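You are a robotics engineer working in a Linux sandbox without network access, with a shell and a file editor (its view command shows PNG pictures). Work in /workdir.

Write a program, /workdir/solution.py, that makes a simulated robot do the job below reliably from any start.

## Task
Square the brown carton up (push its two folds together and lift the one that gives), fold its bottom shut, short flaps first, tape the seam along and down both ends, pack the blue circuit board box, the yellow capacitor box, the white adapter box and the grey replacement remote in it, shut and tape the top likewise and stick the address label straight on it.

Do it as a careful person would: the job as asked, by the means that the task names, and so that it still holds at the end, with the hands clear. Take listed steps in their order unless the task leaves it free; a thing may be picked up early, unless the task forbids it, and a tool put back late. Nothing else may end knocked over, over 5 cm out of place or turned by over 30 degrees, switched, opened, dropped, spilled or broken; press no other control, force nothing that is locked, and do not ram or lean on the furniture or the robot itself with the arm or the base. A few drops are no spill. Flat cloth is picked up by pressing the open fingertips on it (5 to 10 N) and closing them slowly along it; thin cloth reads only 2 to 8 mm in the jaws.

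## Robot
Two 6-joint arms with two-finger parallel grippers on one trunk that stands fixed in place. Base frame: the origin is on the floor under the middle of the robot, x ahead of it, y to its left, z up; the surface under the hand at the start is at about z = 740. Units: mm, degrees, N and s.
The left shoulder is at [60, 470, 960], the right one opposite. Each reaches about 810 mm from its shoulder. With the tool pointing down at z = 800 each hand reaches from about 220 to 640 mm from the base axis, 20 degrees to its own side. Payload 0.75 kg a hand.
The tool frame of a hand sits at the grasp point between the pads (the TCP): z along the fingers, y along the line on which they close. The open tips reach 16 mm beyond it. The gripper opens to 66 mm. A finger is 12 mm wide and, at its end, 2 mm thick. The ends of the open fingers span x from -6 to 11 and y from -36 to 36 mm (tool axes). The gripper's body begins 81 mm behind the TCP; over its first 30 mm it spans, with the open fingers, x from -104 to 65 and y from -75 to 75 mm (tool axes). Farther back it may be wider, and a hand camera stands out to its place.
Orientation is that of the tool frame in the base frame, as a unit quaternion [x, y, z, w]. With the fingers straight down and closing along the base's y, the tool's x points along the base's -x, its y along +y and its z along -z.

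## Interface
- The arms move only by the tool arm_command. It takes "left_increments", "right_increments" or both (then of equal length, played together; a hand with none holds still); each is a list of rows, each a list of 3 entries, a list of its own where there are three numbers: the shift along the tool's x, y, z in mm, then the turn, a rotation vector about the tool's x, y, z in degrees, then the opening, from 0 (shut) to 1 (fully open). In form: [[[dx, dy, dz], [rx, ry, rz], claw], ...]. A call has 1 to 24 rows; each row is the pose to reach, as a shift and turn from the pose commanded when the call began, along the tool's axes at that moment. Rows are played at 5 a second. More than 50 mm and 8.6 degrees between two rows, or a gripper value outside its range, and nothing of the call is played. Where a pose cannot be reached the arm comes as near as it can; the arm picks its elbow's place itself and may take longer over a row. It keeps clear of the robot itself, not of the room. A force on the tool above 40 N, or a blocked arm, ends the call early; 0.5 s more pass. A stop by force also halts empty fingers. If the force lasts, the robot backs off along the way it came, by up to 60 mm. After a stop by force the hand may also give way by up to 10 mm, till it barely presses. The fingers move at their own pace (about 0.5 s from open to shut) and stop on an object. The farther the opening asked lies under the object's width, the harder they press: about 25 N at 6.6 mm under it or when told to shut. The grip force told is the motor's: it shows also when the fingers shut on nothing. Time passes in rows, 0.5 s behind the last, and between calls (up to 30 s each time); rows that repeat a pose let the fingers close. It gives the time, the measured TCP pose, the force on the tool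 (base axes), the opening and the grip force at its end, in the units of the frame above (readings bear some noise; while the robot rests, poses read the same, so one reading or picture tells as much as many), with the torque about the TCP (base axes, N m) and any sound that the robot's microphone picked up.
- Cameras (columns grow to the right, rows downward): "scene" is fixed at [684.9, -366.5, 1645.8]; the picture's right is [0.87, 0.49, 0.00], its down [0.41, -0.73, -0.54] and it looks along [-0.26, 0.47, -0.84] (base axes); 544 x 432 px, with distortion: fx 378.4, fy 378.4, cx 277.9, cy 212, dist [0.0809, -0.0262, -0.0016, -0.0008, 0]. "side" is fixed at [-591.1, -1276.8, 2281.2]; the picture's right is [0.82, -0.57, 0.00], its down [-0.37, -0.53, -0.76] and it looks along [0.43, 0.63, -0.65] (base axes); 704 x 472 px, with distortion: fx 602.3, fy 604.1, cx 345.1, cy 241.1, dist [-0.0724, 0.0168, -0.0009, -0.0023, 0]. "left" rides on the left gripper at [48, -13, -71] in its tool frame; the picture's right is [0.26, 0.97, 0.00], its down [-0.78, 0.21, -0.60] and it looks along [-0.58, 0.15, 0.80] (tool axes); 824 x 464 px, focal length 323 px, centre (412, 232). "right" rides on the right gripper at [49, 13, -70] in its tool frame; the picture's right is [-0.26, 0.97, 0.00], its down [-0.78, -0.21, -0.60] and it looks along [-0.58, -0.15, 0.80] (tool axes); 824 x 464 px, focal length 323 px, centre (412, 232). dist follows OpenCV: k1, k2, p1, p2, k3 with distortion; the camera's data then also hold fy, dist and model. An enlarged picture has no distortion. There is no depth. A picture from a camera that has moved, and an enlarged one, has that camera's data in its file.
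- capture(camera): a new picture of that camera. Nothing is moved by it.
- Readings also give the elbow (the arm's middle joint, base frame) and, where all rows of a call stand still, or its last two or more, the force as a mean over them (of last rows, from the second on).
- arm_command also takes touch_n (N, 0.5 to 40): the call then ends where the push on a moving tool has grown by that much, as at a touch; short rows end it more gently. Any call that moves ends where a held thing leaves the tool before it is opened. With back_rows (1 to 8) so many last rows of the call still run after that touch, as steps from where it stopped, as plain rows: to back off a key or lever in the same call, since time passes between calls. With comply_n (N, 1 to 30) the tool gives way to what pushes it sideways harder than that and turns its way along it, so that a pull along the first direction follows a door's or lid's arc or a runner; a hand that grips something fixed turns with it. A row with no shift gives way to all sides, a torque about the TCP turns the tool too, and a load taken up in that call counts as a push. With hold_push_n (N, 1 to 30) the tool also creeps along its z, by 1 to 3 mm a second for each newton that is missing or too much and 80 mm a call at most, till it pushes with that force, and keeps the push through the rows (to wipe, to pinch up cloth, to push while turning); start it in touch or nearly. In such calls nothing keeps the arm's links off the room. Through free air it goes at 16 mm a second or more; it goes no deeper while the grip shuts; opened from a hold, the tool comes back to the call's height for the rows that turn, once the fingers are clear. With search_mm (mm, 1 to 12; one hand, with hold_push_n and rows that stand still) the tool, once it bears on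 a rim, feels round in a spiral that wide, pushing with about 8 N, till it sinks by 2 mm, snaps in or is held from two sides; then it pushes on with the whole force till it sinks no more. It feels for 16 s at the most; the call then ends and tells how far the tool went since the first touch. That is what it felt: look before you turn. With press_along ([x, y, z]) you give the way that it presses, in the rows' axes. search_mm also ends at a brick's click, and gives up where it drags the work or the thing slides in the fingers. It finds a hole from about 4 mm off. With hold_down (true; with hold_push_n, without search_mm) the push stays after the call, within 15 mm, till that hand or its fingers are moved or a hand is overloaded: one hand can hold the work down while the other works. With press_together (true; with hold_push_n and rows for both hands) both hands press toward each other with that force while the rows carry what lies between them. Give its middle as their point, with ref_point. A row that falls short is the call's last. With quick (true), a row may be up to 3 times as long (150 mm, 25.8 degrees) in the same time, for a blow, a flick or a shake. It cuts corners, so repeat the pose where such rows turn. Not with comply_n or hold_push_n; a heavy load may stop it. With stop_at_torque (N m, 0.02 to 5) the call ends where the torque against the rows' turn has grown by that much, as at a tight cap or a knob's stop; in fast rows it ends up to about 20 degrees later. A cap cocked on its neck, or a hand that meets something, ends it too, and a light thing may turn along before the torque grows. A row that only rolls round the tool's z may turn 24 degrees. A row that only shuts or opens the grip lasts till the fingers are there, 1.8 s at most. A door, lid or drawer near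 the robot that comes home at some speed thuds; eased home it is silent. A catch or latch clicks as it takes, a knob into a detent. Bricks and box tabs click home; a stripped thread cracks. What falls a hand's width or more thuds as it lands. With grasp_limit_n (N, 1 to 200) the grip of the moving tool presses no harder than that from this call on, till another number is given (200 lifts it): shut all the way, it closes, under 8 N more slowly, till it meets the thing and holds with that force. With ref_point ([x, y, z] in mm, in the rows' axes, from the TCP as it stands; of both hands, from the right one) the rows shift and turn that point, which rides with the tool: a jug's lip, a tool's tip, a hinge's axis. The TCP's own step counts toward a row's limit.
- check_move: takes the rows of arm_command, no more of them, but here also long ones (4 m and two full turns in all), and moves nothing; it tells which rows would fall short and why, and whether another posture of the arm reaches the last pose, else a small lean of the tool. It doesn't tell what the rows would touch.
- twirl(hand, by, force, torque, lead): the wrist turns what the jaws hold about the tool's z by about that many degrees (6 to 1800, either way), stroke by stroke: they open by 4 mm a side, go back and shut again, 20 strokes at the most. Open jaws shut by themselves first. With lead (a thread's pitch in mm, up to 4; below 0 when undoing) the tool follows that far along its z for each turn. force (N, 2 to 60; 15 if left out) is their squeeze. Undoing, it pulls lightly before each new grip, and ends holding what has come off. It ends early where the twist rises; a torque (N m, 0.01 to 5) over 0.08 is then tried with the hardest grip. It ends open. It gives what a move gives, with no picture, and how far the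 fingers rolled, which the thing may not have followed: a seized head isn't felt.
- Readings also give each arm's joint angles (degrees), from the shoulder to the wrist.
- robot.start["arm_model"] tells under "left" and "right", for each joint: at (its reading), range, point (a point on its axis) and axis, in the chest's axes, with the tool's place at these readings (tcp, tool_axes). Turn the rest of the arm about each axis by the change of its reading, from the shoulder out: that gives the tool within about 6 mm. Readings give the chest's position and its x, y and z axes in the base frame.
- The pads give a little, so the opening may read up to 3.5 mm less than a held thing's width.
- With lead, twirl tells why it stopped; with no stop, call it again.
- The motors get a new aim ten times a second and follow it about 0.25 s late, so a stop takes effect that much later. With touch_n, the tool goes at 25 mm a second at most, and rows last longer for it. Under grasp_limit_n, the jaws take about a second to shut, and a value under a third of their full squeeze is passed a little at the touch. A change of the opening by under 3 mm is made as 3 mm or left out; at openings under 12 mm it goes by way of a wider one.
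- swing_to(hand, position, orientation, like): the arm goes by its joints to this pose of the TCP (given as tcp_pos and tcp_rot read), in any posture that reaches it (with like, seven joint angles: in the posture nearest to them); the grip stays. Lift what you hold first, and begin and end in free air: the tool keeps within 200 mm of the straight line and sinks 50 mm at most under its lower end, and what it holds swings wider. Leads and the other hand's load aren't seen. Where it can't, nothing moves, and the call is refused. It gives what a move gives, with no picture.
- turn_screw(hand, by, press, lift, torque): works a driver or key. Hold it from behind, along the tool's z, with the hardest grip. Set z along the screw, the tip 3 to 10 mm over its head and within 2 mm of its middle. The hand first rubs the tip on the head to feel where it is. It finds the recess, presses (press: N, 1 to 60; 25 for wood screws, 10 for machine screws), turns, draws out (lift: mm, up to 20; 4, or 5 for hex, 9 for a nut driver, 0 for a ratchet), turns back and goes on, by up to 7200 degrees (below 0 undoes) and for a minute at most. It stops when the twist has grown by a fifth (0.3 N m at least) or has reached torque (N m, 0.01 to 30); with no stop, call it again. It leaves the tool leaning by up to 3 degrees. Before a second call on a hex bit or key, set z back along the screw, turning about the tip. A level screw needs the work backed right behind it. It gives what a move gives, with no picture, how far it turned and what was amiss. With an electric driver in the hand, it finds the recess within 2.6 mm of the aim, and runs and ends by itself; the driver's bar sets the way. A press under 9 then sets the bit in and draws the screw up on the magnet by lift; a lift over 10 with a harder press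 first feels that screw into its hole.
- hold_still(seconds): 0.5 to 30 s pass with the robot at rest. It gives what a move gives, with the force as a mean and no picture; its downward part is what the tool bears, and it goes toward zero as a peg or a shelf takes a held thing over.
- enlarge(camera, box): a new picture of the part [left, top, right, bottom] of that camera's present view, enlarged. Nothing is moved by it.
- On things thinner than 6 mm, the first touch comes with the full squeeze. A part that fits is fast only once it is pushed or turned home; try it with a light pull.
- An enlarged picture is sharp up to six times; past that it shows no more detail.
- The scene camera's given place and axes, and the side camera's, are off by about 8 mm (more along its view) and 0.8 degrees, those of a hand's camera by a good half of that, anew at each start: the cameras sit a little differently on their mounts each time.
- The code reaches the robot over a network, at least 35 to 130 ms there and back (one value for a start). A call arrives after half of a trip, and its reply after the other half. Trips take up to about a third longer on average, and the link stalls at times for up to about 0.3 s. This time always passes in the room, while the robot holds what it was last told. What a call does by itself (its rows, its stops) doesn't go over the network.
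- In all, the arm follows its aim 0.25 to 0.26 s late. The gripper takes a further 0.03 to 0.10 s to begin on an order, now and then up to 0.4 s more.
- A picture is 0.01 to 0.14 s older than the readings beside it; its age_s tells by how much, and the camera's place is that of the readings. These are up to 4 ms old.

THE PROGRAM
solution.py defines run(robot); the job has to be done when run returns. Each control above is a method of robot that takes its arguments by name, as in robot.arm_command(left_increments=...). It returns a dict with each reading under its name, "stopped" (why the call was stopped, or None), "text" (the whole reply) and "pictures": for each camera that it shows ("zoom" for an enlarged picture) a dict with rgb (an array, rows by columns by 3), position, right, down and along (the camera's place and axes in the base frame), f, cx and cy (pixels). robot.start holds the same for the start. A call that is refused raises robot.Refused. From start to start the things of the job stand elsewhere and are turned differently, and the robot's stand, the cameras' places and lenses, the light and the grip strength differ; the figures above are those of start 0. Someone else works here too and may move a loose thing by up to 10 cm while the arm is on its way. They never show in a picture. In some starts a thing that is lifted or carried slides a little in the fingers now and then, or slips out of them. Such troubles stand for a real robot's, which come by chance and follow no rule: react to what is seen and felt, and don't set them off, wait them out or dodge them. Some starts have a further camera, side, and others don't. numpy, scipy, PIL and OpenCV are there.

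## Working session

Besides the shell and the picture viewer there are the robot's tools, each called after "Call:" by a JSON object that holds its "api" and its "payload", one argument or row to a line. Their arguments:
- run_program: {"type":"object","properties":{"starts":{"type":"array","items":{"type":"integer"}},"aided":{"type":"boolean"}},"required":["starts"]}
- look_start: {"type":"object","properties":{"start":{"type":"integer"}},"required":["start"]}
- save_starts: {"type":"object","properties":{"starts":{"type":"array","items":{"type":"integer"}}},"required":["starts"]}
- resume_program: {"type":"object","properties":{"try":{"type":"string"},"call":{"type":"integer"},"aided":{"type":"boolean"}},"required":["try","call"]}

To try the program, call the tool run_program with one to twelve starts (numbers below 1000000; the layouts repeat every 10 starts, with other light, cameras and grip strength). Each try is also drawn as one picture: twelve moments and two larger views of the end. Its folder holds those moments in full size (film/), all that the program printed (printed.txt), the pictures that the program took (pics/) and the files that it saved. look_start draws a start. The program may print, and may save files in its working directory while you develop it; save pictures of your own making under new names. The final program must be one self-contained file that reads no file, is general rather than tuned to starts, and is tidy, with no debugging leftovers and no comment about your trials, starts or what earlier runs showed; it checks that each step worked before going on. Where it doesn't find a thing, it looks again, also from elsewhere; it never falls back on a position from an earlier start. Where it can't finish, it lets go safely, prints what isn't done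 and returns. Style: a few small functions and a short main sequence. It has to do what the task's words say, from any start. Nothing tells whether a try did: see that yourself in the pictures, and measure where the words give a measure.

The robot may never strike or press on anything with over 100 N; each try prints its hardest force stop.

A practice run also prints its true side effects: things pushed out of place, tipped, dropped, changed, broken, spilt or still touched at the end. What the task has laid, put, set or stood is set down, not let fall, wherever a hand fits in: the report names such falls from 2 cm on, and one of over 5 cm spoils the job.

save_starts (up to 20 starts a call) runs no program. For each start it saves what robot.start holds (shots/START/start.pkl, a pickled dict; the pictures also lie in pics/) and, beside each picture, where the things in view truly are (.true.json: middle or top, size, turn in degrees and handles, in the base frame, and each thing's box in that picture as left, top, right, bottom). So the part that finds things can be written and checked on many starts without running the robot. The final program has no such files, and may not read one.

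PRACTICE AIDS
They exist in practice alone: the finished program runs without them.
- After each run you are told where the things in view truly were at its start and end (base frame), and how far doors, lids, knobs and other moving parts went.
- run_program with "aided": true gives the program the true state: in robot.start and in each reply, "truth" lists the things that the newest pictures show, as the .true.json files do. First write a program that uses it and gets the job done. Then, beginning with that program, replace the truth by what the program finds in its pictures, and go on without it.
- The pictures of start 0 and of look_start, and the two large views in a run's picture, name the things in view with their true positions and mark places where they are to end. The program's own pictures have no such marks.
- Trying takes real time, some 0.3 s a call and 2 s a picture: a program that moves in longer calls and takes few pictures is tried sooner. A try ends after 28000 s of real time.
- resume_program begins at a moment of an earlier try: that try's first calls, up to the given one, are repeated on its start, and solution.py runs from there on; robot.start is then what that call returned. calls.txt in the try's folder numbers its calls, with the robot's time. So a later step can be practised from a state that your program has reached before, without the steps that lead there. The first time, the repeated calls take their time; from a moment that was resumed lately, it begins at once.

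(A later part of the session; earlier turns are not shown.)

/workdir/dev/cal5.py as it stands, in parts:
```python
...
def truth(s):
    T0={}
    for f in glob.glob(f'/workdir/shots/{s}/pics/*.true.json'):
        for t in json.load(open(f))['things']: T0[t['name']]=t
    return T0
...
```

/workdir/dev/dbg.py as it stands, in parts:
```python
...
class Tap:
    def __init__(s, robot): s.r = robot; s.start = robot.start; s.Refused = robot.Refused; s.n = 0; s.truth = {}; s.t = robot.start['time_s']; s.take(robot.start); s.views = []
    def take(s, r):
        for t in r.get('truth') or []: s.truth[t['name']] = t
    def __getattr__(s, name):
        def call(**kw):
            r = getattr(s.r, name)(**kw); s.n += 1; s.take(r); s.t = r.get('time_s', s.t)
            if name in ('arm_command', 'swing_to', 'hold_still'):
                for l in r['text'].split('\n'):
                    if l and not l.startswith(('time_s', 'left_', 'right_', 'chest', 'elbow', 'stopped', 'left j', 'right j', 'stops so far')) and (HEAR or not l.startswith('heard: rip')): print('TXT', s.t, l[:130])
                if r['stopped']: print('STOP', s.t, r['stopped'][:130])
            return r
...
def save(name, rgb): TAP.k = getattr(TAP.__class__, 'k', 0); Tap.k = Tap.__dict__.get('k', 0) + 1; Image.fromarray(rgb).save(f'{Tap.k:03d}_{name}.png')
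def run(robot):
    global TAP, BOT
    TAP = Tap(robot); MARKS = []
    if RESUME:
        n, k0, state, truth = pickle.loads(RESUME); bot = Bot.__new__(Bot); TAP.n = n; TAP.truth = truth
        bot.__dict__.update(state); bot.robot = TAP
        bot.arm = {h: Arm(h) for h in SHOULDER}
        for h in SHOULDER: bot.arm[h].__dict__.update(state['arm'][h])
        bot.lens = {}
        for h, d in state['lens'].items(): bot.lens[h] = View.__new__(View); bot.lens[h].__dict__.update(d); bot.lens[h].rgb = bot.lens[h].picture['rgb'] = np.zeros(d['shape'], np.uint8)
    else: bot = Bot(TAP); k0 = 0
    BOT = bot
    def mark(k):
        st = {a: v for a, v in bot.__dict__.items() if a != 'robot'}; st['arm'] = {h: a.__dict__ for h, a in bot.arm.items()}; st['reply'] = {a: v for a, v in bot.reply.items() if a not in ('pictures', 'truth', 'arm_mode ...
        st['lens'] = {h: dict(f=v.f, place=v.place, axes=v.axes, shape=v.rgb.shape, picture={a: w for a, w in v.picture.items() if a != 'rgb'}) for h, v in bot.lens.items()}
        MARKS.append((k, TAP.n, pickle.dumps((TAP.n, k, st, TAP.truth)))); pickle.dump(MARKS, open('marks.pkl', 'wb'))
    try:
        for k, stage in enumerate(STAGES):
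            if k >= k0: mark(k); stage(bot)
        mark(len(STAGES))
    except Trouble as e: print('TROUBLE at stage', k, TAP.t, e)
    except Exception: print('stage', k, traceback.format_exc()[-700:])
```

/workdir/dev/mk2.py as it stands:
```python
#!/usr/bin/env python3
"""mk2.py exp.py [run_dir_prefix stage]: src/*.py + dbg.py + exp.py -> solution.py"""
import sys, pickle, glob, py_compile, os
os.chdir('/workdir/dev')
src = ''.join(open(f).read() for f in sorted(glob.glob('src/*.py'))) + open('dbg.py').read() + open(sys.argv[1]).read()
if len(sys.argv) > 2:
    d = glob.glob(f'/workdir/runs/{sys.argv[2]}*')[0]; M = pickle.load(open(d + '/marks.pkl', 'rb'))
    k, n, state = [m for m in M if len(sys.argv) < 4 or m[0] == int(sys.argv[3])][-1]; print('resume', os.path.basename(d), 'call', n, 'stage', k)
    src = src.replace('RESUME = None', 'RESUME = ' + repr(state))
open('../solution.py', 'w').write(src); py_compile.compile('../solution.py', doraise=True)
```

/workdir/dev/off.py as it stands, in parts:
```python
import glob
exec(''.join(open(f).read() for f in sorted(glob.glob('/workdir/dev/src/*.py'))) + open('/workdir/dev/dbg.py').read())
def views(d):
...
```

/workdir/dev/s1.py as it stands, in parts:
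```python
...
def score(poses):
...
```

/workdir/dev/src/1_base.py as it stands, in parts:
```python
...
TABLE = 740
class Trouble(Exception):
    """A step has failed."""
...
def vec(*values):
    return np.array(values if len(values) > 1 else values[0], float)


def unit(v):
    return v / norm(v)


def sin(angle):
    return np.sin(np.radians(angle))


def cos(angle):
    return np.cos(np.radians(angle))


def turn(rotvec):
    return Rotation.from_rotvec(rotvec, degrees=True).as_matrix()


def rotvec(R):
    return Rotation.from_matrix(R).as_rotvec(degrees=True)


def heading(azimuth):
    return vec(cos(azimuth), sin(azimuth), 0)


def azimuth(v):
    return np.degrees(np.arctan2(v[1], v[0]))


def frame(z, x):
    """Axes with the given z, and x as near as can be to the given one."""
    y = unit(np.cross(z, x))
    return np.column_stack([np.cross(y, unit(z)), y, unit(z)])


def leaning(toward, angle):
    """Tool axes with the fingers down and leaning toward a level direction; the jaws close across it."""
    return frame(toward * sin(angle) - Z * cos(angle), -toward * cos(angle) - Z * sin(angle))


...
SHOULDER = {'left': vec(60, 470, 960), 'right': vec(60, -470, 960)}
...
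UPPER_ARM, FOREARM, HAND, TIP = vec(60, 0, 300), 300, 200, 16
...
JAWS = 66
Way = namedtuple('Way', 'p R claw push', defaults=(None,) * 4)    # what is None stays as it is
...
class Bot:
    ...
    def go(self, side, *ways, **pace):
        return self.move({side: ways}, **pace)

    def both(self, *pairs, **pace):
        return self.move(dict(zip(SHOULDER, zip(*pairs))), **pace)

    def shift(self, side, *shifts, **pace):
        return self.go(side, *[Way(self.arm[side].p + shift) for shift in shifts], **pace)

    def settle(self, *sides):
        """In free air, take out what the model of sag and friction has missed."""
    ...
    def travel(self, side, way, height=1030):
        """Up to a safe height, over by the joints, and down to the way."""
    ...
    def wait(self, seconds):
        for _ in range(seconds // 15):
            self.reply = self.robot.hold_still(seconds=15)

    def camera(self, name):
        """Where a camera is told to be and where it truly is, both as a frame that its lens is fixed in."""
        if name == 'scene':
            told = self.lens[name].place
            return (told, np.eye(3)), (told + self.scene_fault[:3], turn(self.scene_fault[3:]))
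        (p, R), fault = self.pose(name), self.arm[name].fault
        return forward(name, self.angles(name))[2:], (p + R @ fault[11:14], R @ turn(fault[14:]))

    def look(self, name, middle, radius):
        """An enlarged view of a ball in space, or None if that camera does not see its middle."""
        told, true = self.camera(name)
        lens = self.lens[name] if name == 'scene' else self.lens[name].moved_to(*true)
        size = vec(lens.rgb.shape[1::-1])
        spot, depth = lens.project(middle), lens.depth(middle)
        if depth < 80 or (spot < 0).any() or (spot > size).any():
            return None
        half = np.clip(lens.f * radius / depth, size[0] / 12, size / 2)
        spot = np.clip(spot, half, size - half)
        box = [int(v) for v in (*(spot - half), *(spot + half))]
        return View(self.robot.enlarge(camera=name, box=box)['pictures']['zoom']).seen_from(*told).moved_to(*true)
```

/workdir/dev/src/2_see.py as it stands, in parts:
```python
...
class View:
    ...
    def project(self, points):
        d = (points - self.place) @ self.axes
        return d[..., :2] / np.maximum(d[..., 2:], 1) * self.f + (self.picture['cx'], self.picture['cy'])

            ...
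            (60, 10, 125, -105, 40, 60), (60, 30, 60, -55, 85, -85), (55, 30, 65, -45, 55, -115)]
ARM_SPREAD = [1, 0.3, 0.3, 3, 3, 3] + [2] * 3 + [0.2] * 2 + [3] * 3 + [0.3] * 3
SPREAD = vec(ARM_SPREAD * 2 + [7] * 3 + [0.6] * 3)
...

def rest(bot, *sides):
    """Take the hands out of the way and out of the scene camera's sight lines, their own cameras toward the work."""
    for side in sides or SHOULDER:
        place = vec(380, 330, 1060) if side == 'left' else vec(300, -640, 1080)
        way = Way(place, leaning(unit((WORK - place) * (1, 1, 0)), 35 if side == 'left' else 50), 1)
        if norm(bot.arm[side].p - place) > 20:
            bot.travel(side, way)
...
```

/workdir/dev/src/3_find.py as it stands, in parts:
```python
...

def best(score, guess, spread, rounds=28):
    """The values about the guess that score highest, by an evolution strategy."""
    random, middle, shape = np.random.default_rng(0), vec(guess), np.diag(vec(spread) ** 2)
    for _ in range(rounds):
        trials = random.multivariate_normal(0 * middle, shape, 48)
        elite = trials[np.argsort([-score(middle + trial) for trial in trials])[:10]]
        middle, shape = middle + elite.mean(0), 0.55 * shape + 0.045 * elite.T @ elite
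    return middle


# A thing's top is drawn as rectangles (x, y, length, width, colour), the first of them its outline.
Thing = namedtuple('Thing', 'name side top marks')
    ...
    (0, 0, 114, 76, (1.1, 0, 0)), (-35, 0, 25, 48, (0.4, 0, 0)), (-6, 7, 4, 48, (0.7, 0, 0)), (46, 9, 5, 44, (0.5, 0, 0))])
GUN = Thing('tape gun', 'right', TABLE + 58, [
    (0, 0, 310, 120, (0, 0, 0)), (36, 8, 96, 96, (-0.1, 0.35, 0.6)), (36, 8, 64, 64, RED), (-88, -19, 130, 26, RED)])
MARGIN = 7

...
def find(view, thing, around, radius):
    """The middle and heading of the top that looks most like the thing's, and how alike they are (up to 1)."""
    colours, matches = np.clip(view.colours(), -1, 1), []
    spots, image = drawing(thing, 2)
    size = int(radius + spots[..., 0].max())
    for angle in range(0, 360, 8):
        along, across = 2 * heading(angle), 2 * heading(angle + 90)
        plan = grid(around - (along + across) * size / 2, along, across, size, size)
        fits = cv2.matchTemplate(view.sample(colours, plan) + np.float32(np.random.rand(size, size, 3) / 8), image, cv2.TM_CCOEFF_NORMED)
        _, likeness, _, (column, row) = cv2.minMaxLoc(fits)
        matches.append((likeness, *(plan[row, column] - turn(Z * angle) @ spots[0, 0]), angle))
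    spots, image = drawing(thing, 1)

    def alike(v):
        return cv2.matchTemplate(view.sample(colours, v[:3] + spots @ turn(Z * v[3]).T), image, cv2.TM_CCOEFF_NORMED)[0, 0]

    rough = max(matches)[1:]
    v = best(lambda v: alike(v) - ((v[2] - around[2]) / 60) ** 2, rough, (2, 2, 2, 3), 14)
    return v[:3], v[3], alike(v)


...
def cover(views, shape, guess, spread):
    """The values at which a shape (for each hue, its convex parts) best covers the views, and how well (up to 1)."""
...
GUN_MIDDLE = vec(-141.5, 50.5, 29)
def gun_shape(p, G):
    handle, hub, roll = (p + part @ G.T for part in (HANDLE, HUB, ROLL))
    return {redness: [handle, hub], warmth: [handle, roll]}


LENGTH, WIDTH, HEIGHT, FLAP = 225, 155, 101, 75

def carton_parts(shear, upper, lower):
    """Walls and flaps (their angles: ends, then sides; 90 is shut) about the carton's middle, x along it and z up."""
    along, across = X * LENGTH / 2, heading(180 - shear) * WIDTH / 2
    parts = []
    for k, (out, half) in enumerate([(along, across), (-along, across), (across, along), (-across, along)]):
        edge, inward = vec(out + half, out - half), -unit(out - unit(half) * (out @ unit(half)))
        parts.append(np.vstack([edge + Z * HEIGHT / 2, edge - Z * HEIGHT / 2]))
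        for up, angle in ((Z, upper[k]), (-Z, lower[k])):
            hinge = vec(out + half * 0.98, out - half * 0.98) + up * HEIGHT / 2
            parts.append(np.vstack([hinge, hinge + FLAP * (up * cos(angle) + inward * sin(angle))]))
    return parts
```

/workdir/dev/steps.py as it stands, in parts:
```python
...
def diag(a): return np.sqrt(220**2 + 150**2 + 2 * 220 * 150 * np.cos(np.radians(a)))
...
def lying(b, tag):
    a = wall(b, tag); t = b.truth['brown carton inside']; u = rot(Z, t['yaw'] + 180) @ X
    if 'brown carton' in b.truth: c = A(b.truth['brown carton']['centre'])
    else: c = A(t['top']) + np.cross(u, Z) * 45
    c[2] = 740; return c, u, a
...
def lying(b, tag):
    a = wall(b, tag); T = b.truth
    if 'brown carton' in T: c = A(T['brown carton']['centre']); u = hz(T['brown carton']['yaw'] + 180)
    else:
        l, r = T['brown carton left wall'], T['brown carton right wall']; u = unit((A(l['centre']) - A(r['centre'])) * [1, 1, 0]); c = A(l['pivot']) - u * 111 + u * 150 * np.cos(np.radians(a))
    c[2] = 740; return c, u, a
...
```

View /tmp/m.png

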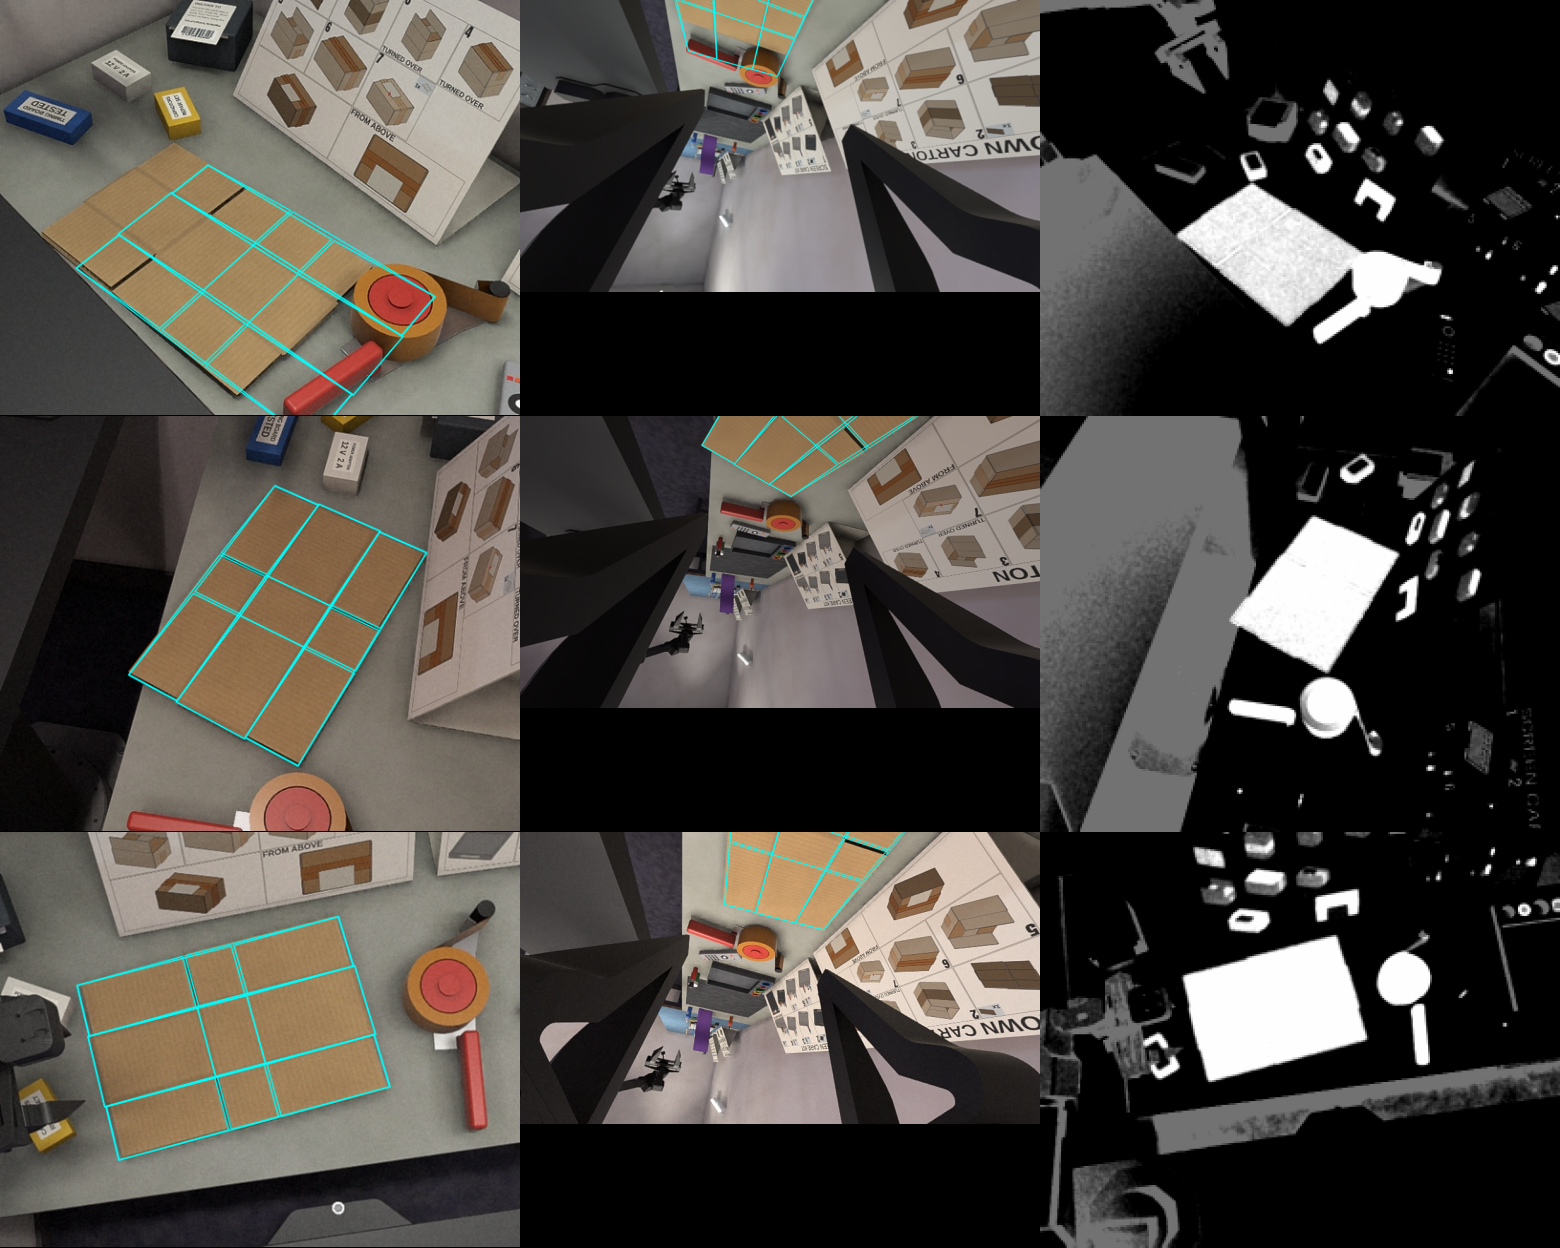

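```bash
cd /workdir/dev; python3 - <<'E'
s=open('src/3_find.py').read()
a=s.index('def best('); b=s.index('# A thing')
s=s[:a]+'''def best(score, guess, spread, rounds=20):
    """The values about the guess that score highest, by an evolution strategy that is started twice."""
    random, middle = np.random.default_rng(0), vec(guess)
    for width in (1, 0.3):
        shape = np.diag(vec(spread) * width) ** 2
        for _ in range(rounds):
            trials = random.multivariate_normal(0 * middle, shape, 48)
            elite = trials[np.argsort([-score(middle + trial) for trial in trials])[:10]]
            middle, shape = middle + elite.mean(0), 0.55 * shape + 0.045 * elite.T @ elite
    return middle


'''+s[b:]
a=s.index("GUN = Thing"); b=s.index('MARGIN = 7'); s=s[:a]+s[b:]
s=s.replace("(2, 2, 2, 3), 14)","(2, 2, 3, 3), 8)")
a=s.index('def carton_parts')
s=s[:a]+'''def carton_shape(p, C, shear, upper, lower):
    """Walls and flaps about the carton's middle, x along it and z up its tube.

    Flaps go in the order far, near, left, right, by their angle from the wall's plane; at 90 they are shut.
    """
    along, across = X * LENGTH / 2, heading(shear) * WIDTH / 2
    parts = []
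    for k, (out, half) in enumerate([(along, across), (-along, across), (across, along), (-across, along)]):
        edge, inward = vec(out + half, out - half), -unit(out - unit(half) * (out @ unit(half)))
        parts.append(np.vstack([edge + Z * HEIGHT / 2, edge - Z * HEIGHT / 2]))
        for up, angle in ((Z, upper[k]), (-Z, lower[k])):
            hinge = edge - vec(unit(half), -unit(half)) * 2 + up * (HEIGHT / 2 + 4 * (k > 1) * sin(angle))
            parts.append(np.vstack([hinge, hinge + FLAP * (up * cos(angle) + inward * sin(angle))]))
    return {warmth: [p + part @ C.T for part in parts]}


def views_of(bot, middle, radius):
    """Pictures of a ball in space from all cameras that are outside it and see it."""
    views = [bot.look(name, middle, radius) for name in bot.lens if norm(bot.camera(name)[1][0] - middle) > radius]
    return [view for view in views if view]


def tries(trouble, count=3):
    yield from range(count)
    raise Trouble(trouble)
'''
open('src/3_find.py','w').write(s)
s=open('src/2_see.py').read()
a=s.index('def rest(')
s=s[:a]+'''def watching(place, target):
    """The way at which a hand's camera has the target in sight above the fingers."""
    off = target - place - Z * 70
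    return Way(place, leaning(unit(off * (1, 1, 0)), azimuth((-off[2], norm(off[:2]))) - 20), 1)


def rest(bot, *sides):
    """Take the hands out of the way and out of the scene camera's sight lines, their own cameras toward the work."""
    for side in sides or SHOULDER:
        way = watching(vec(380, 330, 1060) if side == 'left' else vec(300, -600, 1060), vec(430, 20, 790))
        if norm(bot.arm[side].p - way.p) > 20:
            bot.travel(side, way)
'''
s=s.replace("ARM_SPREAD = [1, 0.3, 0.3, 3, 3, 3] + [2] * 3 + [0.2] * 2 + [3] * 3 + [0.3] * 3","ARM_SPREAD = [1, 0.3, 0.3, 3, 3, 3] + [5, 4, 2] + [0.2] * 2 + [4] * 3 + [0.3] * 3")
open('src/2_see.py','w').write(s)
s=open('src/1_base.py').read()
s=s.replace("if depth < 80 or","if depth < 30 or")
open('src/1_base.py','w').write(s)
E
cat > src/4_gun.py <<'E'


# ---------------------------------------------------------------- tape gun

GRIP = vec(-195, 33, -4), turn(Y * -54) @ turn(Z * 180) @ leaning(X, 0)    # the tool in the gun's axes
PARKING = vec(165, -135, 862), turn(Z * 21)                                # on the robot's stand
GUN_WEIGHT = 5


def gun_way(grip, p, G, push=None):
    return Way(p + G @ grip[0], G @ grip[1], None, push)


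def see_gun(bot, p, G, spread):
    """The pose of the gun where it lies."""
    def pose(v):
        return v[:3] - turn(Z * v[3]) @ GUN_MIDDLE, turn(Z * v[3])
    middle = p + G @ GUN_MIDDLE
    views = views_of(bot, middle, 190 + spread) or [bot.look('right', middle, 300)]
    v, quality = cover(views, lambda v: gun_shape(*pose(v)), (*middle, azimuth(G[:, 0])), (spread, spread, 4, spread / 3))
    seen('gun', v, quality, views, gun_shape(*pose(v)))
    return pose(v) if quality > 0.6 else None


def feel_gun(bot):
    """See how the gun sits in the jaws, for it creeps under its own weight."""
    if not 17 < bot.width('right') < 27:
        raise Trouble('the tape gun has left the hand')
    (p, R), (hold, held) = bot.pose('right'), bot.grip

    def pose(v):
        G = R @ GRIP[1].T @ turn(v[3:])
        return p - G @ v[:3], G
    views = [bot.look('right', p, 300), bot.look('scene', p + R[:, 2] * 50, 190)]
    v, quality = cover([view for view in views if view], lambda v: gun_shape(*pose(v)),
                       (*hold, *rotvec(GRIP[1] @ held.T)), (6, 1, 4, 2, 5, 3))
    seen('held', v, quality, views, gun_shape(*pose(v)))
    bot.grip = v[:3], pose(v)[1].T @ R
    bot.arm['right'].lever = -v[:3] @ bot.grip[1]


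def take_gun(bot):
    for _ in tries('the tape gun cannot be taken', 5):
        way = gun_way(GRIP, *bot.gun)
        bot.travel('right', way._replace(p=way.p + Z * 140, claw=1), 1000)
        found = see_gun(bot, *bot.gun, 40)
        if not found:
            continue
        moved, bot.gun = norm(found[0] - bot.gun[0]), found
        if moved > 30:
            continue
        way = gun_way(GRIP, *bot.gun)
        bot.go('right', Way(way.p + Z * 45, way.R, 0.8))
        bot.settle('right')
        bot.go('right', way, Way(claw=0), Way(), Way(), Way(), step=12)
        if 17 < bot.width('right') < 27:
            bot.grip, bot.arm['right'].weight = GRIP, GUN_WEIGHT
            bot.shift('right', Z * 30, step=8)
            return bot.shift('right', Z * 130, step=20)
        bot.go('right', Way(claw=0.8), Way(), Way(way.p + Z * 60))


def lay_gun(bot, p, G):
    """Set the gun down from above."""
    arm = bot.arm['right']
    bot.go('right', gun_way(bot.grip, p + Z * 80, G), step=25)
    feel_gun(bot)
    bot.go('right', gun_way(bot.grip, p + Z * 25, G), step=15)
    bot.settle('right')
    arm.weight, arm.lever = 0, 0 * Z
    bot.go('right', gun_way(bot.grip, p - Z * 3, G, -Z * 2), step=6)
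    bot.go('right', Way(claw=0.8), Way(), Way(), Way(arm.p + Z * 140), step=20)
    bot.gun = see_gun(bot, p, G, 20)
    if not bot.gun:
        raise Trouble('the tape gun does not lie where it was put')


def swing_gun(p, G):
    """Ways that take the gun from over where it lies to where it hangs ready, its weight always on one side."""
    start, ready, angle = gun_way(GRIP, p + Z * 140, G).p, vec(330, -330, 1080), azimuth(G[:, 0])
    return [Way(start + (ready - start) * k + Z * 50 * sin(180 * k),
                turn(Z * (angle - (115 + angle) * k)) @ turn(Y * 54 * min(1, 2 * k)) @ GRIP[1]) for k in np.linspace(0, 1, 11)]


def clear_gun_away(bot):
    """The gun lies where the carton is to be worked on, so it waits on the robot's stand."""
    for spot in tries('the tape gun is nowhere to be seen', 4):
        bot.gun = see_gun(bot, vec(600, -180, TABLE + 29), np.eye(3), 50)
        if bot.gun:
            break
        bot.travel('right', watching(vec(250, -100 - 100 * spot, 1060), vec(450, -130, TABLE)))
    take_gun(bot)
    bot.home = bot.gun
    lay_gun(bot, *PARKING)
    rest(bot)


def tape(bot, box):
    """Roll the tape up the far end, along the seam and down the near end, and cut it."""
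    def roller(s, z, lean, forth=0, down=0, aside=0):
        G = box.axes @ np.column_stack([-Z, X, -Y]) @ turn(Z * lean)
        return gun_way(bot.grip, box.at(s, aside, z + 6), G, box.axes @ (forth, 0, -down))

    def roll(*ways):
        bot.go('right', *ways, step=4, swing=2.5)

    take_gun(bot)
    bot.go('right', *swing_gun(*bot.gun))
    feel_gun(bot)
    bot.go('right', roller(140, 40, 14, aside=-80), roller(145, -20, 14), step=20)
    feel_gun(bot)
    bot.go('right', roller(140, -60, 12), step=10)
    bot.settle('right')
    probe('near')
    roll(roller(124, -60, 12, -10), Way(), Way())
    probe('press')
    roll(roller(124, -25, 13, -10), roller(124, -2, 25, -10), roller(121, 7, 25, -6, 6), roller(112, 12, 28, 0, 10),
         roller(42, 12, 28, 0, 15))
    probe('along')
    feel_gun(bot)
    bot.shift('left', Z * 30, Z * 70 + box.y * 120)
    roll(roller(-25, 12, 35, -3, 15))
    bot.go('left', box.poke(30, 78, 38, -65, 45), box.poke(30, 48, 23, -65, 45))
    bot.go('left', box.poke(30, 48, 8, -65, 45, push=-Z * 15), step=5)
    roll(roller(-105, 12, 55, -3, 10))
    probe('edge')
    feel_gun(bot)
    roll(roller(-118, 14, 60, -3, 3), roller(-134, 10, 60, -3), roller(-134, -20, 60), roller(-124, -20, 60, 10),
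         roller(-124, -58, 60, 10))
    probe('down')
    roll(roller(-124, -14, 60, 10), roller(-135, -14, 60), roller(-135, -52, 60))
    probe('again')
    roll(roller(-135, -56, 40, 3), roller(-135, -56, 12, 3))
    probe('cut')
    roll(roller(-145, -50, 12))
    bot.go('right', roller(-200, -10, 35, aside=-170), swing_gun(*PARKING)[-1])
    bot.shift('left', Z * 50)


def park_gun(bot, p, G):
    bot.go('right', *swing_gun(p, G)[::-1])
    lay_gun(bot, p, G)
E
cat > src/5_carton.py <<'E'


# ---------------------------------------------------------------- squaring the carton

OPEN, SHUT, SPLAYED = (0,) * 4, (90,) * 4, (-30, -30, -45, -45)
FLAT_PLACE, WORK_PLACE, PACK_PLACE = vec(440, 130, 90), vec(415, -45, -25), vec(400, 70, -18)    # x, y and heading
ON_LEGS, UPRIGHT = TABLE + 177, TABLE + 102                                                      # heights of the rim


def tips(point, R, claw=None, push=None):
    return Way(point - R[:, 2] * TIP, R, claw, push)


def lifted(way, height):
    return Way(way.p + Z * height, way.R, way.claw)


def see_lying(bot, shear, doubt, level=False):
    """The middle of the wall that the carton lies on, the direction of its left fold, and how far it is opened."""
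    def shape(v):
        C = turn(Z * (v[3] - 180)) @ turn(X * 90)
        return carton_shape(v[:3] + C @ heading(v[4]) * 75 + Z * 2.5, C, v[4], OPEN, OPEN)
    for _ in tries('the carton is not seen lying on the table', 2):
        views = views_of(bot, vec(440, 80, 790), 280)
        v, quality = cover(views, shape, (440, 130, TABLE, 90, shear), (40, 50, 4 if level else 1, 12, doubt))
        seen('lying', v, quality, views, shape(v))
        if quality > 0.6:
            if level:
                bot.level(v[2] - TABLE)
            return vec(v[0], v[1], TABLE), heading(v[3]), v[4]
        rest(bot)


def drag(bot, start, end, lean):
    """Slide the carton under the left fingertips; start and end are their place and the heading they lean toward."""
    first, last = (tips(point, leaning(heading(angle), lean), 1, -Z * 12) for point, angle in (start, end))
    bot.travel('left', lifted(first, 20))
    bot.settle('left')
    bot.go('left', first, step=6)
    bot.go('left', Way((first.p + last.p) / 2, push=last.push), last, step=15, swing=3)
    bot.go('left', lifted(last, 5), lifted(last, 60))
    rest(bot)


def lay_out_flat(bot):
    for k in tries('the flat carton does not slide', 4):
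        c, u, _ = see_lying(bot, 2, 0.5, level=k == 0)
        if norm(c[:2] - FLAT_PLACE[:2]) < 20 and abs(azimuth(u) - FLAT_PLACE[2]) < 6:
            return c, u
        drag(bot, (c + Z * 8, azimuth(-u)), (vec(*FLAT_PLACE[:2], TABLE + 8), FLAT_PLACE[2] - 180), 10)


def fold_stop(c, u, lean, back, push):
    """The left fingertips on the table, their edges against the left fold."""
    R = leaning(-u, lean)
    return tips(c + u * (110 + back) + Z * 12 * sin(lean) + R[:, 0] * 6, R, 0.8, push)


def open_carton(bot):
    """Push the two folds together and lift the right one, which gives."""
    def lifter(point, lean, push):
        R = leaning(u, lean)
        return tips(point + R[:, 0] * 6, R, 0.8, push)

    for _ in tries('the flat carton does not open', 4):
        c, u = lay_out_flat(bot)
        fold = c - u * 260 + Z
        left, right = fold_stop(c, u, 15, 12, -Z * 4), lifter(fold - u * 12, 6, -Z * 4)
        bot.travel('left', lifted(left, 20))
        bot.travel('right', lifted(right, 20))
        bot.settle('left', 'right')
        bot.both((left, right), (fold_stop(c, u, 15, 0, -u * 20 - Z * 3), lifter(fold, 6, u * 20 - Z * 2)), step=4)
        probe('push')
        bot.go('right', lifter(fold + Z * 45 + u * 5, 6, u * 20), step=5)
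        probe('lift')
        arc = [(fold_stop(c, u, np.interp(a, (20, 75), (15, 38)), 0, -u * force - Z * 3),
                lifter(c - u * (110 + 150 * cos(a)) + Z * (150 * sin(a) - 7), 0.45 * a - 2, u * force))
               for a in range(21, 88, 3) for force in [np.interp(a, (20, 45), (12, 4))]]
        bot.both(*arc)
        probe('up')
        bot.go('right', *[lifted(way, 0) for _, way in arc[:3:-1]])
        left, right = bot.arm['left'].p, bot.arm['right'].p
        bot.both((Way(left + u * 15 + Z * 10), Way(right - u * 40)), (Way(left + u * 30 + Z * 150), Way(right - u * 90 + Z * 120)))
        rest(bot)
        if see_lying(bot, 30, 20)[2] > 15:
            return


def fork(c, u, shear, push=0, back=0):
    """The open right jaws astride the raised fold: one finger on the wall below it, one on the wall on top."""
    z, up = u * cos(55) - Z * sin(55), u * sin(55) + Z * cos(55)
    fold, slope = c - u * (112 + 150 * cos(shear)) + Z * (2 + 150 * sin(shear)), max(shear, 55)
    lower = fold + (u * cos(slope) - Z * sin(slope)) * np.interp(shear, (55, 80), (22, 36)) / sin(max(shear, 90))
    return tips(lower + up * JAWS / 2 - z * back, frame(z, np.cross(up, z)), 1, -Z * push)


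def square_carton(bot):
    """The walls spring back, so they are held well past square until they stay square."""
    for _ in tries('the carton does not stay square', 5):
        c, u, shear = see_lying(bot, 60, 25)
        if shear > 86:
            return c, u, shear
        bot.travel('right', fork(c, u, shear, back=70))
        bot.travel('left', lifted(fold_stop(c, u, np.interp(shear, (30, 70), (30, 40)), 12, None), 30))
        bot.settle('left', 'right')
        slide = -u * max(0, c[1] - 40)
        path = [(fold_stop(c + slide * k, u, np.interp(a, (30, 70), (30, 40)), 1, -Z * 2),
                 fork(c + slide * k, u, a, np.interp(a, (70, 80), (0, 10))))
                for k in np.linspace(0, 1, 20) for a in [shear + (max(80, shear) - shear) * k]]
        bot.both((fold_stop(c, u, np.interp(shear, (30, 70), (30, 40)), 10, -Z * 3), Way(path[0][1].p - u * 20)), path[0], step=8)
        bot.both(*path)
        probe('80')
        bot.shift('left', u * 20 + Z * 5, u * 130 + Z * 150)
        bot.go('right', *[fork(c + slide, u, a, 10) for a in range(85, 136, 3)])
        probe('135')
        bot.wait(60)
        bot.go('right', *[fork(c + slide, u, a) for a in range(130, 79, -5)], fork(c + slide, u, 80, back=60))
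        rest(bot)


class Box:
    """The standing carton: x runs to its far end, y to its left side, and heights count from the rim."""

    def __init__(self, place, rim):
        self.place, self.rim, self.axes = place, rim, turn(Z * place[2])
        self.x, self.y = self.axes.T[:2]

    def at(self, x, y, z):
        return vec(*self.place[:2], self.rim) + self.axes @ (x, y, z)

    def poke(self, x, y, z, toward, lean, claw=0, push=None):
        return tips(self.at(x, y, z), leaning(heading(self.place[2] + toward), lean), claw, push)

    def flap(self, k, angle, radius, off, aside=0):
        """A point off the outer face of a flap, and the direction from there into the flap."""
        out = (X, -X, Y, -Y)[k]
        along, face = Z * cos(angle) - out * sin(angle), out * cos(angle) + Z * sin(angle)
        point = (out * 110 if k < 2 else out * 75 + Z * 4) + along * radius + face * off + np.cross(Z, out) * aside
        return point, -self.axes @ face


def see_box(bot, place, rim, flaps, doubt=15):
    """The standing carton, with the angles of its upper flaps."""
    def shape(v):
        return carton_shape(vec(v[0], v[1], rim - HEIGHT / 2), turn(Z * v[2]), v[3], v[4:], OPEN if rim == ON_LEGS else SHUT)
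    for _ in tries('the carton is not seen standing', 2):
        views = views_of(bot, vec(*place[:2], rim - 30), 240)
        v, quality = cover(views, shape, (*place, 90, *flaps), (30, 30, 10, 3, *[doubt] * 4))
        seen('box', v, quality, views, shape(v))
        if quality > 0.6:
            box = Box(v[:3], rim)
            box.flaps = v[4:]
            return box
        rest(bot)


def stand_up(bot):
    """Pinch the upper bottom flap and tip the carton onto its top flaps."""
    def holding(angle, height=0, back=0):
        k = angle / 90
        C = turn(Z * (start[2] + (WORK_PLACE[2] - start[2]) * k)) @ turn(X * (90 - angle))
        middle = vec(*(start + (WORK_PLACE - start) * k)[:2], TABLE + 77 * cos(angle) + 127 * sin(angle) + height)
        return Way(middle + C @ (heading(shear) * 76 + (-55, 0, 98) - pinch[:, 2] * back), C @ pinch)

    pinch = frame(X * sin(35) - Z * cos(35), -X)
    for _ in tries('the carton cannot be pinched'):
        c, u, shear = square_carton(bot)
        start = vec(*(c - u * 75 * cos(shear))[:2], azimuth(-u))
        bot.travel('left', holding(0, 20, 80)._replace(claw=1))
        bot.settle('left')
        bot.go('left', holding(0, 0, 60), holding(0), Way(claw=0), Way(), Way(), Way(), step=15)
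        probe('pinch')
        if bot.width('left') > 0.8:
            break
        bot.go('left', Way(claw=1), Way(), holding(0, 20, 80))
    bot.go('left', *[holding(angle, 8) for angle in range(10, 91, 10)])
    probe('hang')
    bot.go('left', holding(90, -2), Way(claw=0.8), Way(), Way(), step=4)
    bot.go('left', holding(90, 20, 80))
    rest(bot)


# ---------------------------------------------------------------- flaps

def splay(bot, box, flaps, hands, to):
    """Bend two facing flaps outward, out of the hands' way; hands are each one's lean, its heading and its roll."""
    def at(angle, force=0, height=0):
        ways = []
        for k, (lean, toward, roll) in zip(flaps, hands):
            point, inward = box.flap(k, -angle, 52, np.interp(angle, (0, 60), (-16, -5)))
            R = box.axes @ frame(leaning(heading(toward), lean)[:, 2], heading(roll))
            ways.append(tips(box.at(*point) + Z * height, R, 0, -inward * force))
        return ways
    start = min(-8, -max(box.flaps[list(flaps)]))
    for side, way in zip(SHOULDER, at(start, 0, 50)):
        bot.travel(side, way, box.rim + 115)
    bot.both(*[at(angle, np.interp(angle, (0, 50), (0, 6))) for angle in np.linspace(start, to, 11)], step=12)
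    probe('splay')
    bot.both(at(to * 0.7, 0, 5), at(to * 0.45, 0, 15), at(to * 0.45, 0, 90))


def splay_sides(bot, box):
    splay(bot, box, (2, 3), ((15, -90, -110), (15, 90, 120)), 100)


def splay_ends(bot, box):
    splay(bot, box, (1, 0), ((15, -55, 180), (33, 65, -135)), 70)


def fold_ends(bot, box):
    def at(angle, off=6, height=0, force=0):
        radius, share = np.interp(angle, (-30, 30, 80), (60, 55, 47)), np.clip(angle / 60, 0, 1)
        near, far = (box.flap(k, angle, radius, off, aside * share)[0] + Z * height for k, aside in ((1, 25), (0, 32)))
        return (box.poke(*near, -30 - 25 * share, np.interp(angle, (40, 90), (30, 22)), push=-Z * force),
                box.poke(*far, 105, np.interp(angle, (40, 80), (30, 19)), push=-Z * force))
    start = min(box.flaps[:2]) - 5
    for side, way in zip(SHOULDER, at(start, 30, 50)):
        bot.travel(side, way, box.rim + 115)
    bot.both(at(start, 30), *[at(angle, force=np.interp(angle, (30, 60), (0, 8))) for angle in np.linspace(start, 130, 16)], step=12)
    probe('ends')
    bot.wait(30)
    bot.both(at(100, 11), at(70, 16), at(45, 21), at(45, 21, 60))
    rest(bot)


def fold_sides(bot, box):
    """The right jaws keep the end flaps down until the left flap is over them; then both sides are pressed shut."""
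    def wedge(z, claw):
        return box.poke(0, 5 - 0.3 * z, z, 90, 25, claw)

    def at(k, angle, off=6, height=0, force=0):
        point = box.flap(k, angle, np.interp(angle, (-45, 40, 80), (58, 55, 45)), off)[0] + Z * height
        return box.poke(*point, -65 if k == 2 else 125, np.interp(angle, (-45, 30, 90), (55, 50, 45)), push=-Z * force)

    left, right = box.flaps[2:] - 5
    bot.travel('left', at(2, left, 30, 30), box.rim + 115)
    bot.travel('right', wedge(60, 0.6), box.rim + 115)
    bot.settle('left', 'right')
    bot.go('right', wedge(12, 0.6), Way(claw=1), Way(), step=10)
    bot.go('right', wedge(-20, 1), step=4)
    probe('wedge')
    bot.go('left', at(2, left, 25), *[at(2, angle) for angle in np.linspace(left, 50, 10)], step=10)
    probe('l50')
    bot.go('right', Way(claw=0.3), Way(), wedge(90, 0.3), step=15)
    bot.go('left', *[at(2, angle, force=12) for angle in (60, 70, 80, 90)], step=10)
    bot.go('right', Way(bot.arm['right'].p - box.y * 120 + Z * 30, claw=0), at(3, right, 35, 50), at(3, right, 25))
    bot.go('right', *[at(3, angle, force=12 * max(0, sin(angle))) for angle in np.linspace(right, 90, 14)], step=10)
    probe('both')
    bot.wait(30)
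    bot.both((at(2, 60, 16), at(3, 60, 16)), (at(2, 30, 40, 70), at(3, 30, 40, 70)))
    rest(bot)


def hold_shut(bot, box):
    """The left fingers press both side flaps down, astride the seam at the near end."""
    bot.travel('left', box.poke(-75, 0, 100, 0, 40, 0.7), box.rim + 115)
    bot.settle('left')
    bot.go('left', box.poke(-75, 0, 60, 0, 40, 0.7), box.poke(-75, 0, 13, 0, 40, 0.7, -Z * 20), step=6)
    probe('straddle')


# ---------------------------------------------------------------- carrying

def clamp(box, z, roll, pitch, gap=0, force=0):
    """Both hands' open fingertips on the long walls, rolled about the line between them."""
    return [tips(box.at(0, side * (78 + gap), z), box.axes @ turn(Y * (roll + 20 * (side < 0))) @ frame(-side * Y, Z)
                 @ turn(-Y * pitch * np.sign(cos(roll))), 1, -side * box.y * force) for side in (1, -1)]


def close_in(bot, box, z, roll):
    for side, way in zip(SHOULDER, clamp(box, z + 40, roll, 15, 70)):
        bot.travel(side, way)
    bot.both(clamp(box, z, roll, 15, 50), clamp(box, z, roll, 15, 12))
    bot.settle('left', 'right')
    bot.both(clamp(box, z, roll, 15, 0, 12), step=4)


def draw_back(bot, box, z):
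    bot.both(clamp(box, z, -180, 15, 15), step=5)
    bot.both(clamp(box, z + 20, -180, 15, 80))
    rest(bot)


def turn_over(bot, box):
    close_in(bot, box, -61, 0)
    bot.both(clamp(box, 4, 0, 15, 0, 12), step=10)
    bot.both(*[clamp(Box(box.place + (WORK_PLACE - box.place) * k, box.rim), 4, -180 * k, 15 * abs(1 - 2 * k), 0, 12)
               for k in np.linspace(0, 1, 13)])
    probe('over')
    box = Box(WORK_PLACE, UPRIGHT)
    bot.both(clamp(box, -20, -180, 15, 0, 12), step=15)
    bot.both(clamp(box, -42, -180, 15, 0, 12), step=4)
    draw_back(bot, box, -40)


def slide(bot, box, place):
    close_in(bot, box, -42, -180)
    box = Box(place, box.rim)
    bot.both(clamp(box, -42, -180, 15, 0, 12), step=8, swing=3)
    draw_back(bot, box, -42)
E
python3 - <<'E'
s=open('/workdir/dev/src/1_base.py').read()
s=s.replace('''    def camera(self, name):''','''    def level(self, height):
        """The calibration leaves all heights open by a common amount; take that much off them."""
        self.scene_fault[2] -= height
        for arm in self.arm.values():
            arm.fault[8] -= height
            arm.p = arm.p - Z * height

    def camera(self, name):''')
open('/workdir/dev/src/1_base.py','w').write(s)
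s=open('/workdir/dev/dbg.py').read()
s=s.replace("def run(robot):",'''SEEN = []
def overlay(view, shape):
    im = view.rgb.copy()
    for p in sum(shape.values(), []): cv2.polylines(im, [cv2.convexHull(np.int32(view.project(p) * 16))], True, (0, 255, 255), 1, cv2.LINE_AA, 4)
    return im
def brief(*names):
    out = []
    for n, t in TAP.fresh.items():
        if n.startswith('brown carton') and 'carton' in names:
            if n == 'brown carton': out.insert(0, f"c{vec(t['centre']).astype(int)}y{t['yaw']:.0f}t{t['tilt']}")
            elif 'now' in t and (abs(t['now']) > 3) and not (n.endswith('wall') and any(o[0] == 'w' for o in out)): out.append(f"w{180 - t['now'] if 'back' in n else t['now']:.0f}" if n.endswith('wall') else f"{n.split()[2][0]}{n.split()[3][0]}{t['now']:.0f}")
        elif any(k in n for k in names) and 'centre' in t and not n.startswith('brown carton'): out.append(f"{n[:6]}{vec(t['centre']).astype(int)}y{t.get('yaw')}t{t.get('tilt')}")
    return ' '.join(out)
def seen(tag, v, quality, views, shape):
    if globals().get('DRY'): return
    views = [w for w in views if w]; Tap.k = Tap.__dict__.get('k', 0) + 1
    print(f'{Tap.k} {TAP.t:.0f}s', tag, vec(v), f'q{quality:.2f}', len(views), '|', brief('carton' if tag in ('lying', 'box') else 'gun' if tag in ('gun', 'held') else tag.split()[0]))
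    ims = [cv2.resize(overlay(w, shape), (w.rgb.shape[1] * 432 // w.rgb.shape[0], 432)) for w in views]
    if ims: Image.fromarray(np.hstack(ims)).save(f'{Tap.k:03d}_{tag}.jpg', quality=88)
    pickle.dump((tag, v, [w.__dict__ for w in views], dict(TAP.fresh)), open(f'{Tap.k:03d}_{tag}.pkl', 'wb')); TAP.fresh = {}
PROBE = True
def probe(tag, *names, radius=230):
    if globals().get('DRY') or not PROBE: return
    TAP.fresh = {}; Tap.k = Tap.__dict__.get('k', 0) + 1; b = BOT; busy = [h for h in SHOULDER if norm(b.arm[h].p[:2] - (430, 0)) < 300] or ['left']
    v = b.look('scene', sum(b.arm[h].p for h in busy) / len(busy) * (.5, .5, .5) + vec(215, 0, 410), radius)
    if v: Image.fromarray(v.rgb).save(f'{Tap.k:03d}_{tag}.jpg', quality=88)
    print(f'{Tap.k} {TAP.t:.0f}s', tag, *[f"{h[0]}:e{(b.pose(h)[0] - b.arm[h].p).round().astype(int)}F{vec(b.reply[h + '_force']).round().astype(int)}w{b.width(h):.0f}" for h in busy], brief('carton', *names, *(['gun'] * (b.arm['right'].weight > 0)))); TAP.fresh = {}
def run(robot):''')
s=s.replace("s.truth = {}; s.t","s.truth = {}; s.fresh = {}; s.t").replace("s.truth[t['name']] = t","s.truth[t['name']] = s.fresh[t['name']] = t").replace("'stops so far'))","'stops so far', 'left joints', 'right joints'))")
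open('/workdir/dev/dbg.py','w').write(s)
E
cat > x2.py <<'E'
def s_open(bot): open_carton(bot)
def s_splay(bot): splay_sides(bot, see_box(bot, WORK_PLACE, ON_LEGS, OPEN)); rest(bot)
def s_ends(bot): fold_ends(bot, see_box(bot, WORK_PLACE, ON_LEGS, (0, 0, -45, -45)))
def s_sides(bot): fold_sides(bot, see_box(bot, WORK_PLACE, ON_LEGS, (75, 75, -45, -45)))
def s_tape(bot):
    box = see_box(bot, WORK_PLACE, ON_LEGS, (80, 80, 55, 55)); hold_shut(bot, box); tape(bot, box)
def s_park(bot): park_gun(bot, *PARKING); rest(bot)
def s_flip(bot): turn_over(bot, see_box(bot, WORK_PLACE, ON_LEGS, SHUT))
def s_splay2(bot):
    splay_sides(bot, see_box(bot, WORK_PLACE, UPRIGHT, OPEN)); rest(bot); splay_ends(bot, see_box(bot, WORK_PLACE, UPRIGHT, (0, 0, -45, -45))); rest(bot)
def s_slide(bot): slide(bot, see_box(bot, WORK_PLACE, UPRIGHT, SPLAYED), PACK_PLACE); see_box(bot, PACK_PLACE, UPRIGHT, SPLAYED)
STAGES = [calibrate, clear_gun_away, s_open, square_carton, stand_up, s_splay, s_ends, s_sides, s_tape, s_park, s_flip, s_splay2, s_slide]
E
cat > fakes.py <<'E'
FAKE_WIDTH = {'left': 3, 'right': 22}
def fake():
    G = globals(); lying = [(452, 243, 97, 2), (440, 130, 90, 2), (440, 130, 90, 38), (440, 130, 90, 38), (440, 40, 90, 90)]
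    def calibrate(bot): rest(bot)
    def see_lying(bot, *a, **k): v = lying.pop(0) if len(lying) > 1 else lying[0]; return vec(v[0], v[1], TABLE), heading(v[2]), v[3]
    def see_gun(bot, p, G, s):
        t = TAP.truth['red tape gun']; R = turn(Z * t['yaw'])
        return (p, G) if p[2] > 800 else (vec(t['centre']) - R @ (GUN_MIDDLE * (1, 1, 0)), R)
    def feel_gun(bot): bot.grip = GRIP[0], turn(Y * -9) @ GRIP[1]; bot.arm['right'].lever = -GRIP[0] @ bot.grip[1]
    def see_box(bot, place, rim, flaps, *a, **k): b = Box(place, rim); b.flaps = vec(flaps); return b
    G.update(see_lying=see_lying, see_gun=see_gun, feel_gun=feel_gun, see_box=see_box); STAGES[0] = calibrate
    if 'fake2' in G: fake2()
E
sed -i "s#+ open(sys.argv\[1\]).read()#+ open(sys.argv[1]).read() + open('fakes.py').read()#" mk2.py; ./mk2.py x2.py; ./dry2.py 3
```

```text
right clear_gun_away:646 take_gun:609 p=[ 412. -170.  765.] reach 364 low 738 q=[  58.   39.  117. -103.   45.  -29.]
left splay_sides:899 splay:892 p=[ 439.    6. 1036.] reach 638 low 1104 q=[ 46.  54.  11.  15. 109.  96.]
left splay_sides:899 splay:893 p=[ 439.    6. 1026.] reach 634 low 1094 q=[ 46.  55.  11.  15. 108.  96.]
left splay_sides:899 splay:895 p=[ 462.   55. 1069.] reach 637 low 1137 q=[ 41.  50.  11.  16. 113.  92.]
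left s_splay:1070 rest:407 p=[ 441.   73. 1069.] reach 613 low 1137 q=[ 41.  49.  11.  16. 114.  93.]
right s_ends:1071 fold_ends:914 p=[ 545. -114. 1036.] reach 589 low 1069 q=[ 29.  40.  38.  23.  82. -50.]
right s_ends:1071 fold_ends:915 p=[ 545. -114. 1026.] reach 585 low 1059 q=[ 29.  40.  42.  23.  80. -51.]
right s_ends:1071 fold_ends:918 p=[ 503.  -68. 1043.] reach 586 low 1079 q=[ 36.  38.  41.  20.  81. -44.]
right s_tape:1074 tape:664 p=[ 534.  -96. 1100.] reach 593 low 1137 q=[ 38.  35.  35.   1.  80. -30.]
right s_tape:1074 tape:666 p=[ 535.  -96. 1090.] reach 589 low 1127 q=[ 38.  34.  39.   1.  77. -30.]
right tape:671 roll:659 p=[ 518.  -89. 1095.] reach 585 low 1133 q=[ 39.  32.  41.   1.  77. -29.]
left s_flip:1076 turn_over:988 p=[454.  40. 804.] reach 550 low 761 q=[  28.   65.   61.   80.   79. -124.]
left turn_over:989 draw_back:975 p=[456.  43. 805.] reach 550 low 762 q=[  28.   65.   61.   79.   79. -125.]
left s_splay2:1078 rest:407 p=[ 439.   75. 1012.] reach 584 low 1080 q=[41. 39. 42. 14. 95. 87.]
left slide:993 close_in:969 p=[476.  85. 804.] reach 550 low 761 q=[  23.   65.   61.   77.   83. -126.]
left slide:993 close_in:971 p=[454.  40. 804.] reach 550 low 761 q=[  28.   65.   61.   80.   79. -124.]
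 dry done 212 calls 598 s
```

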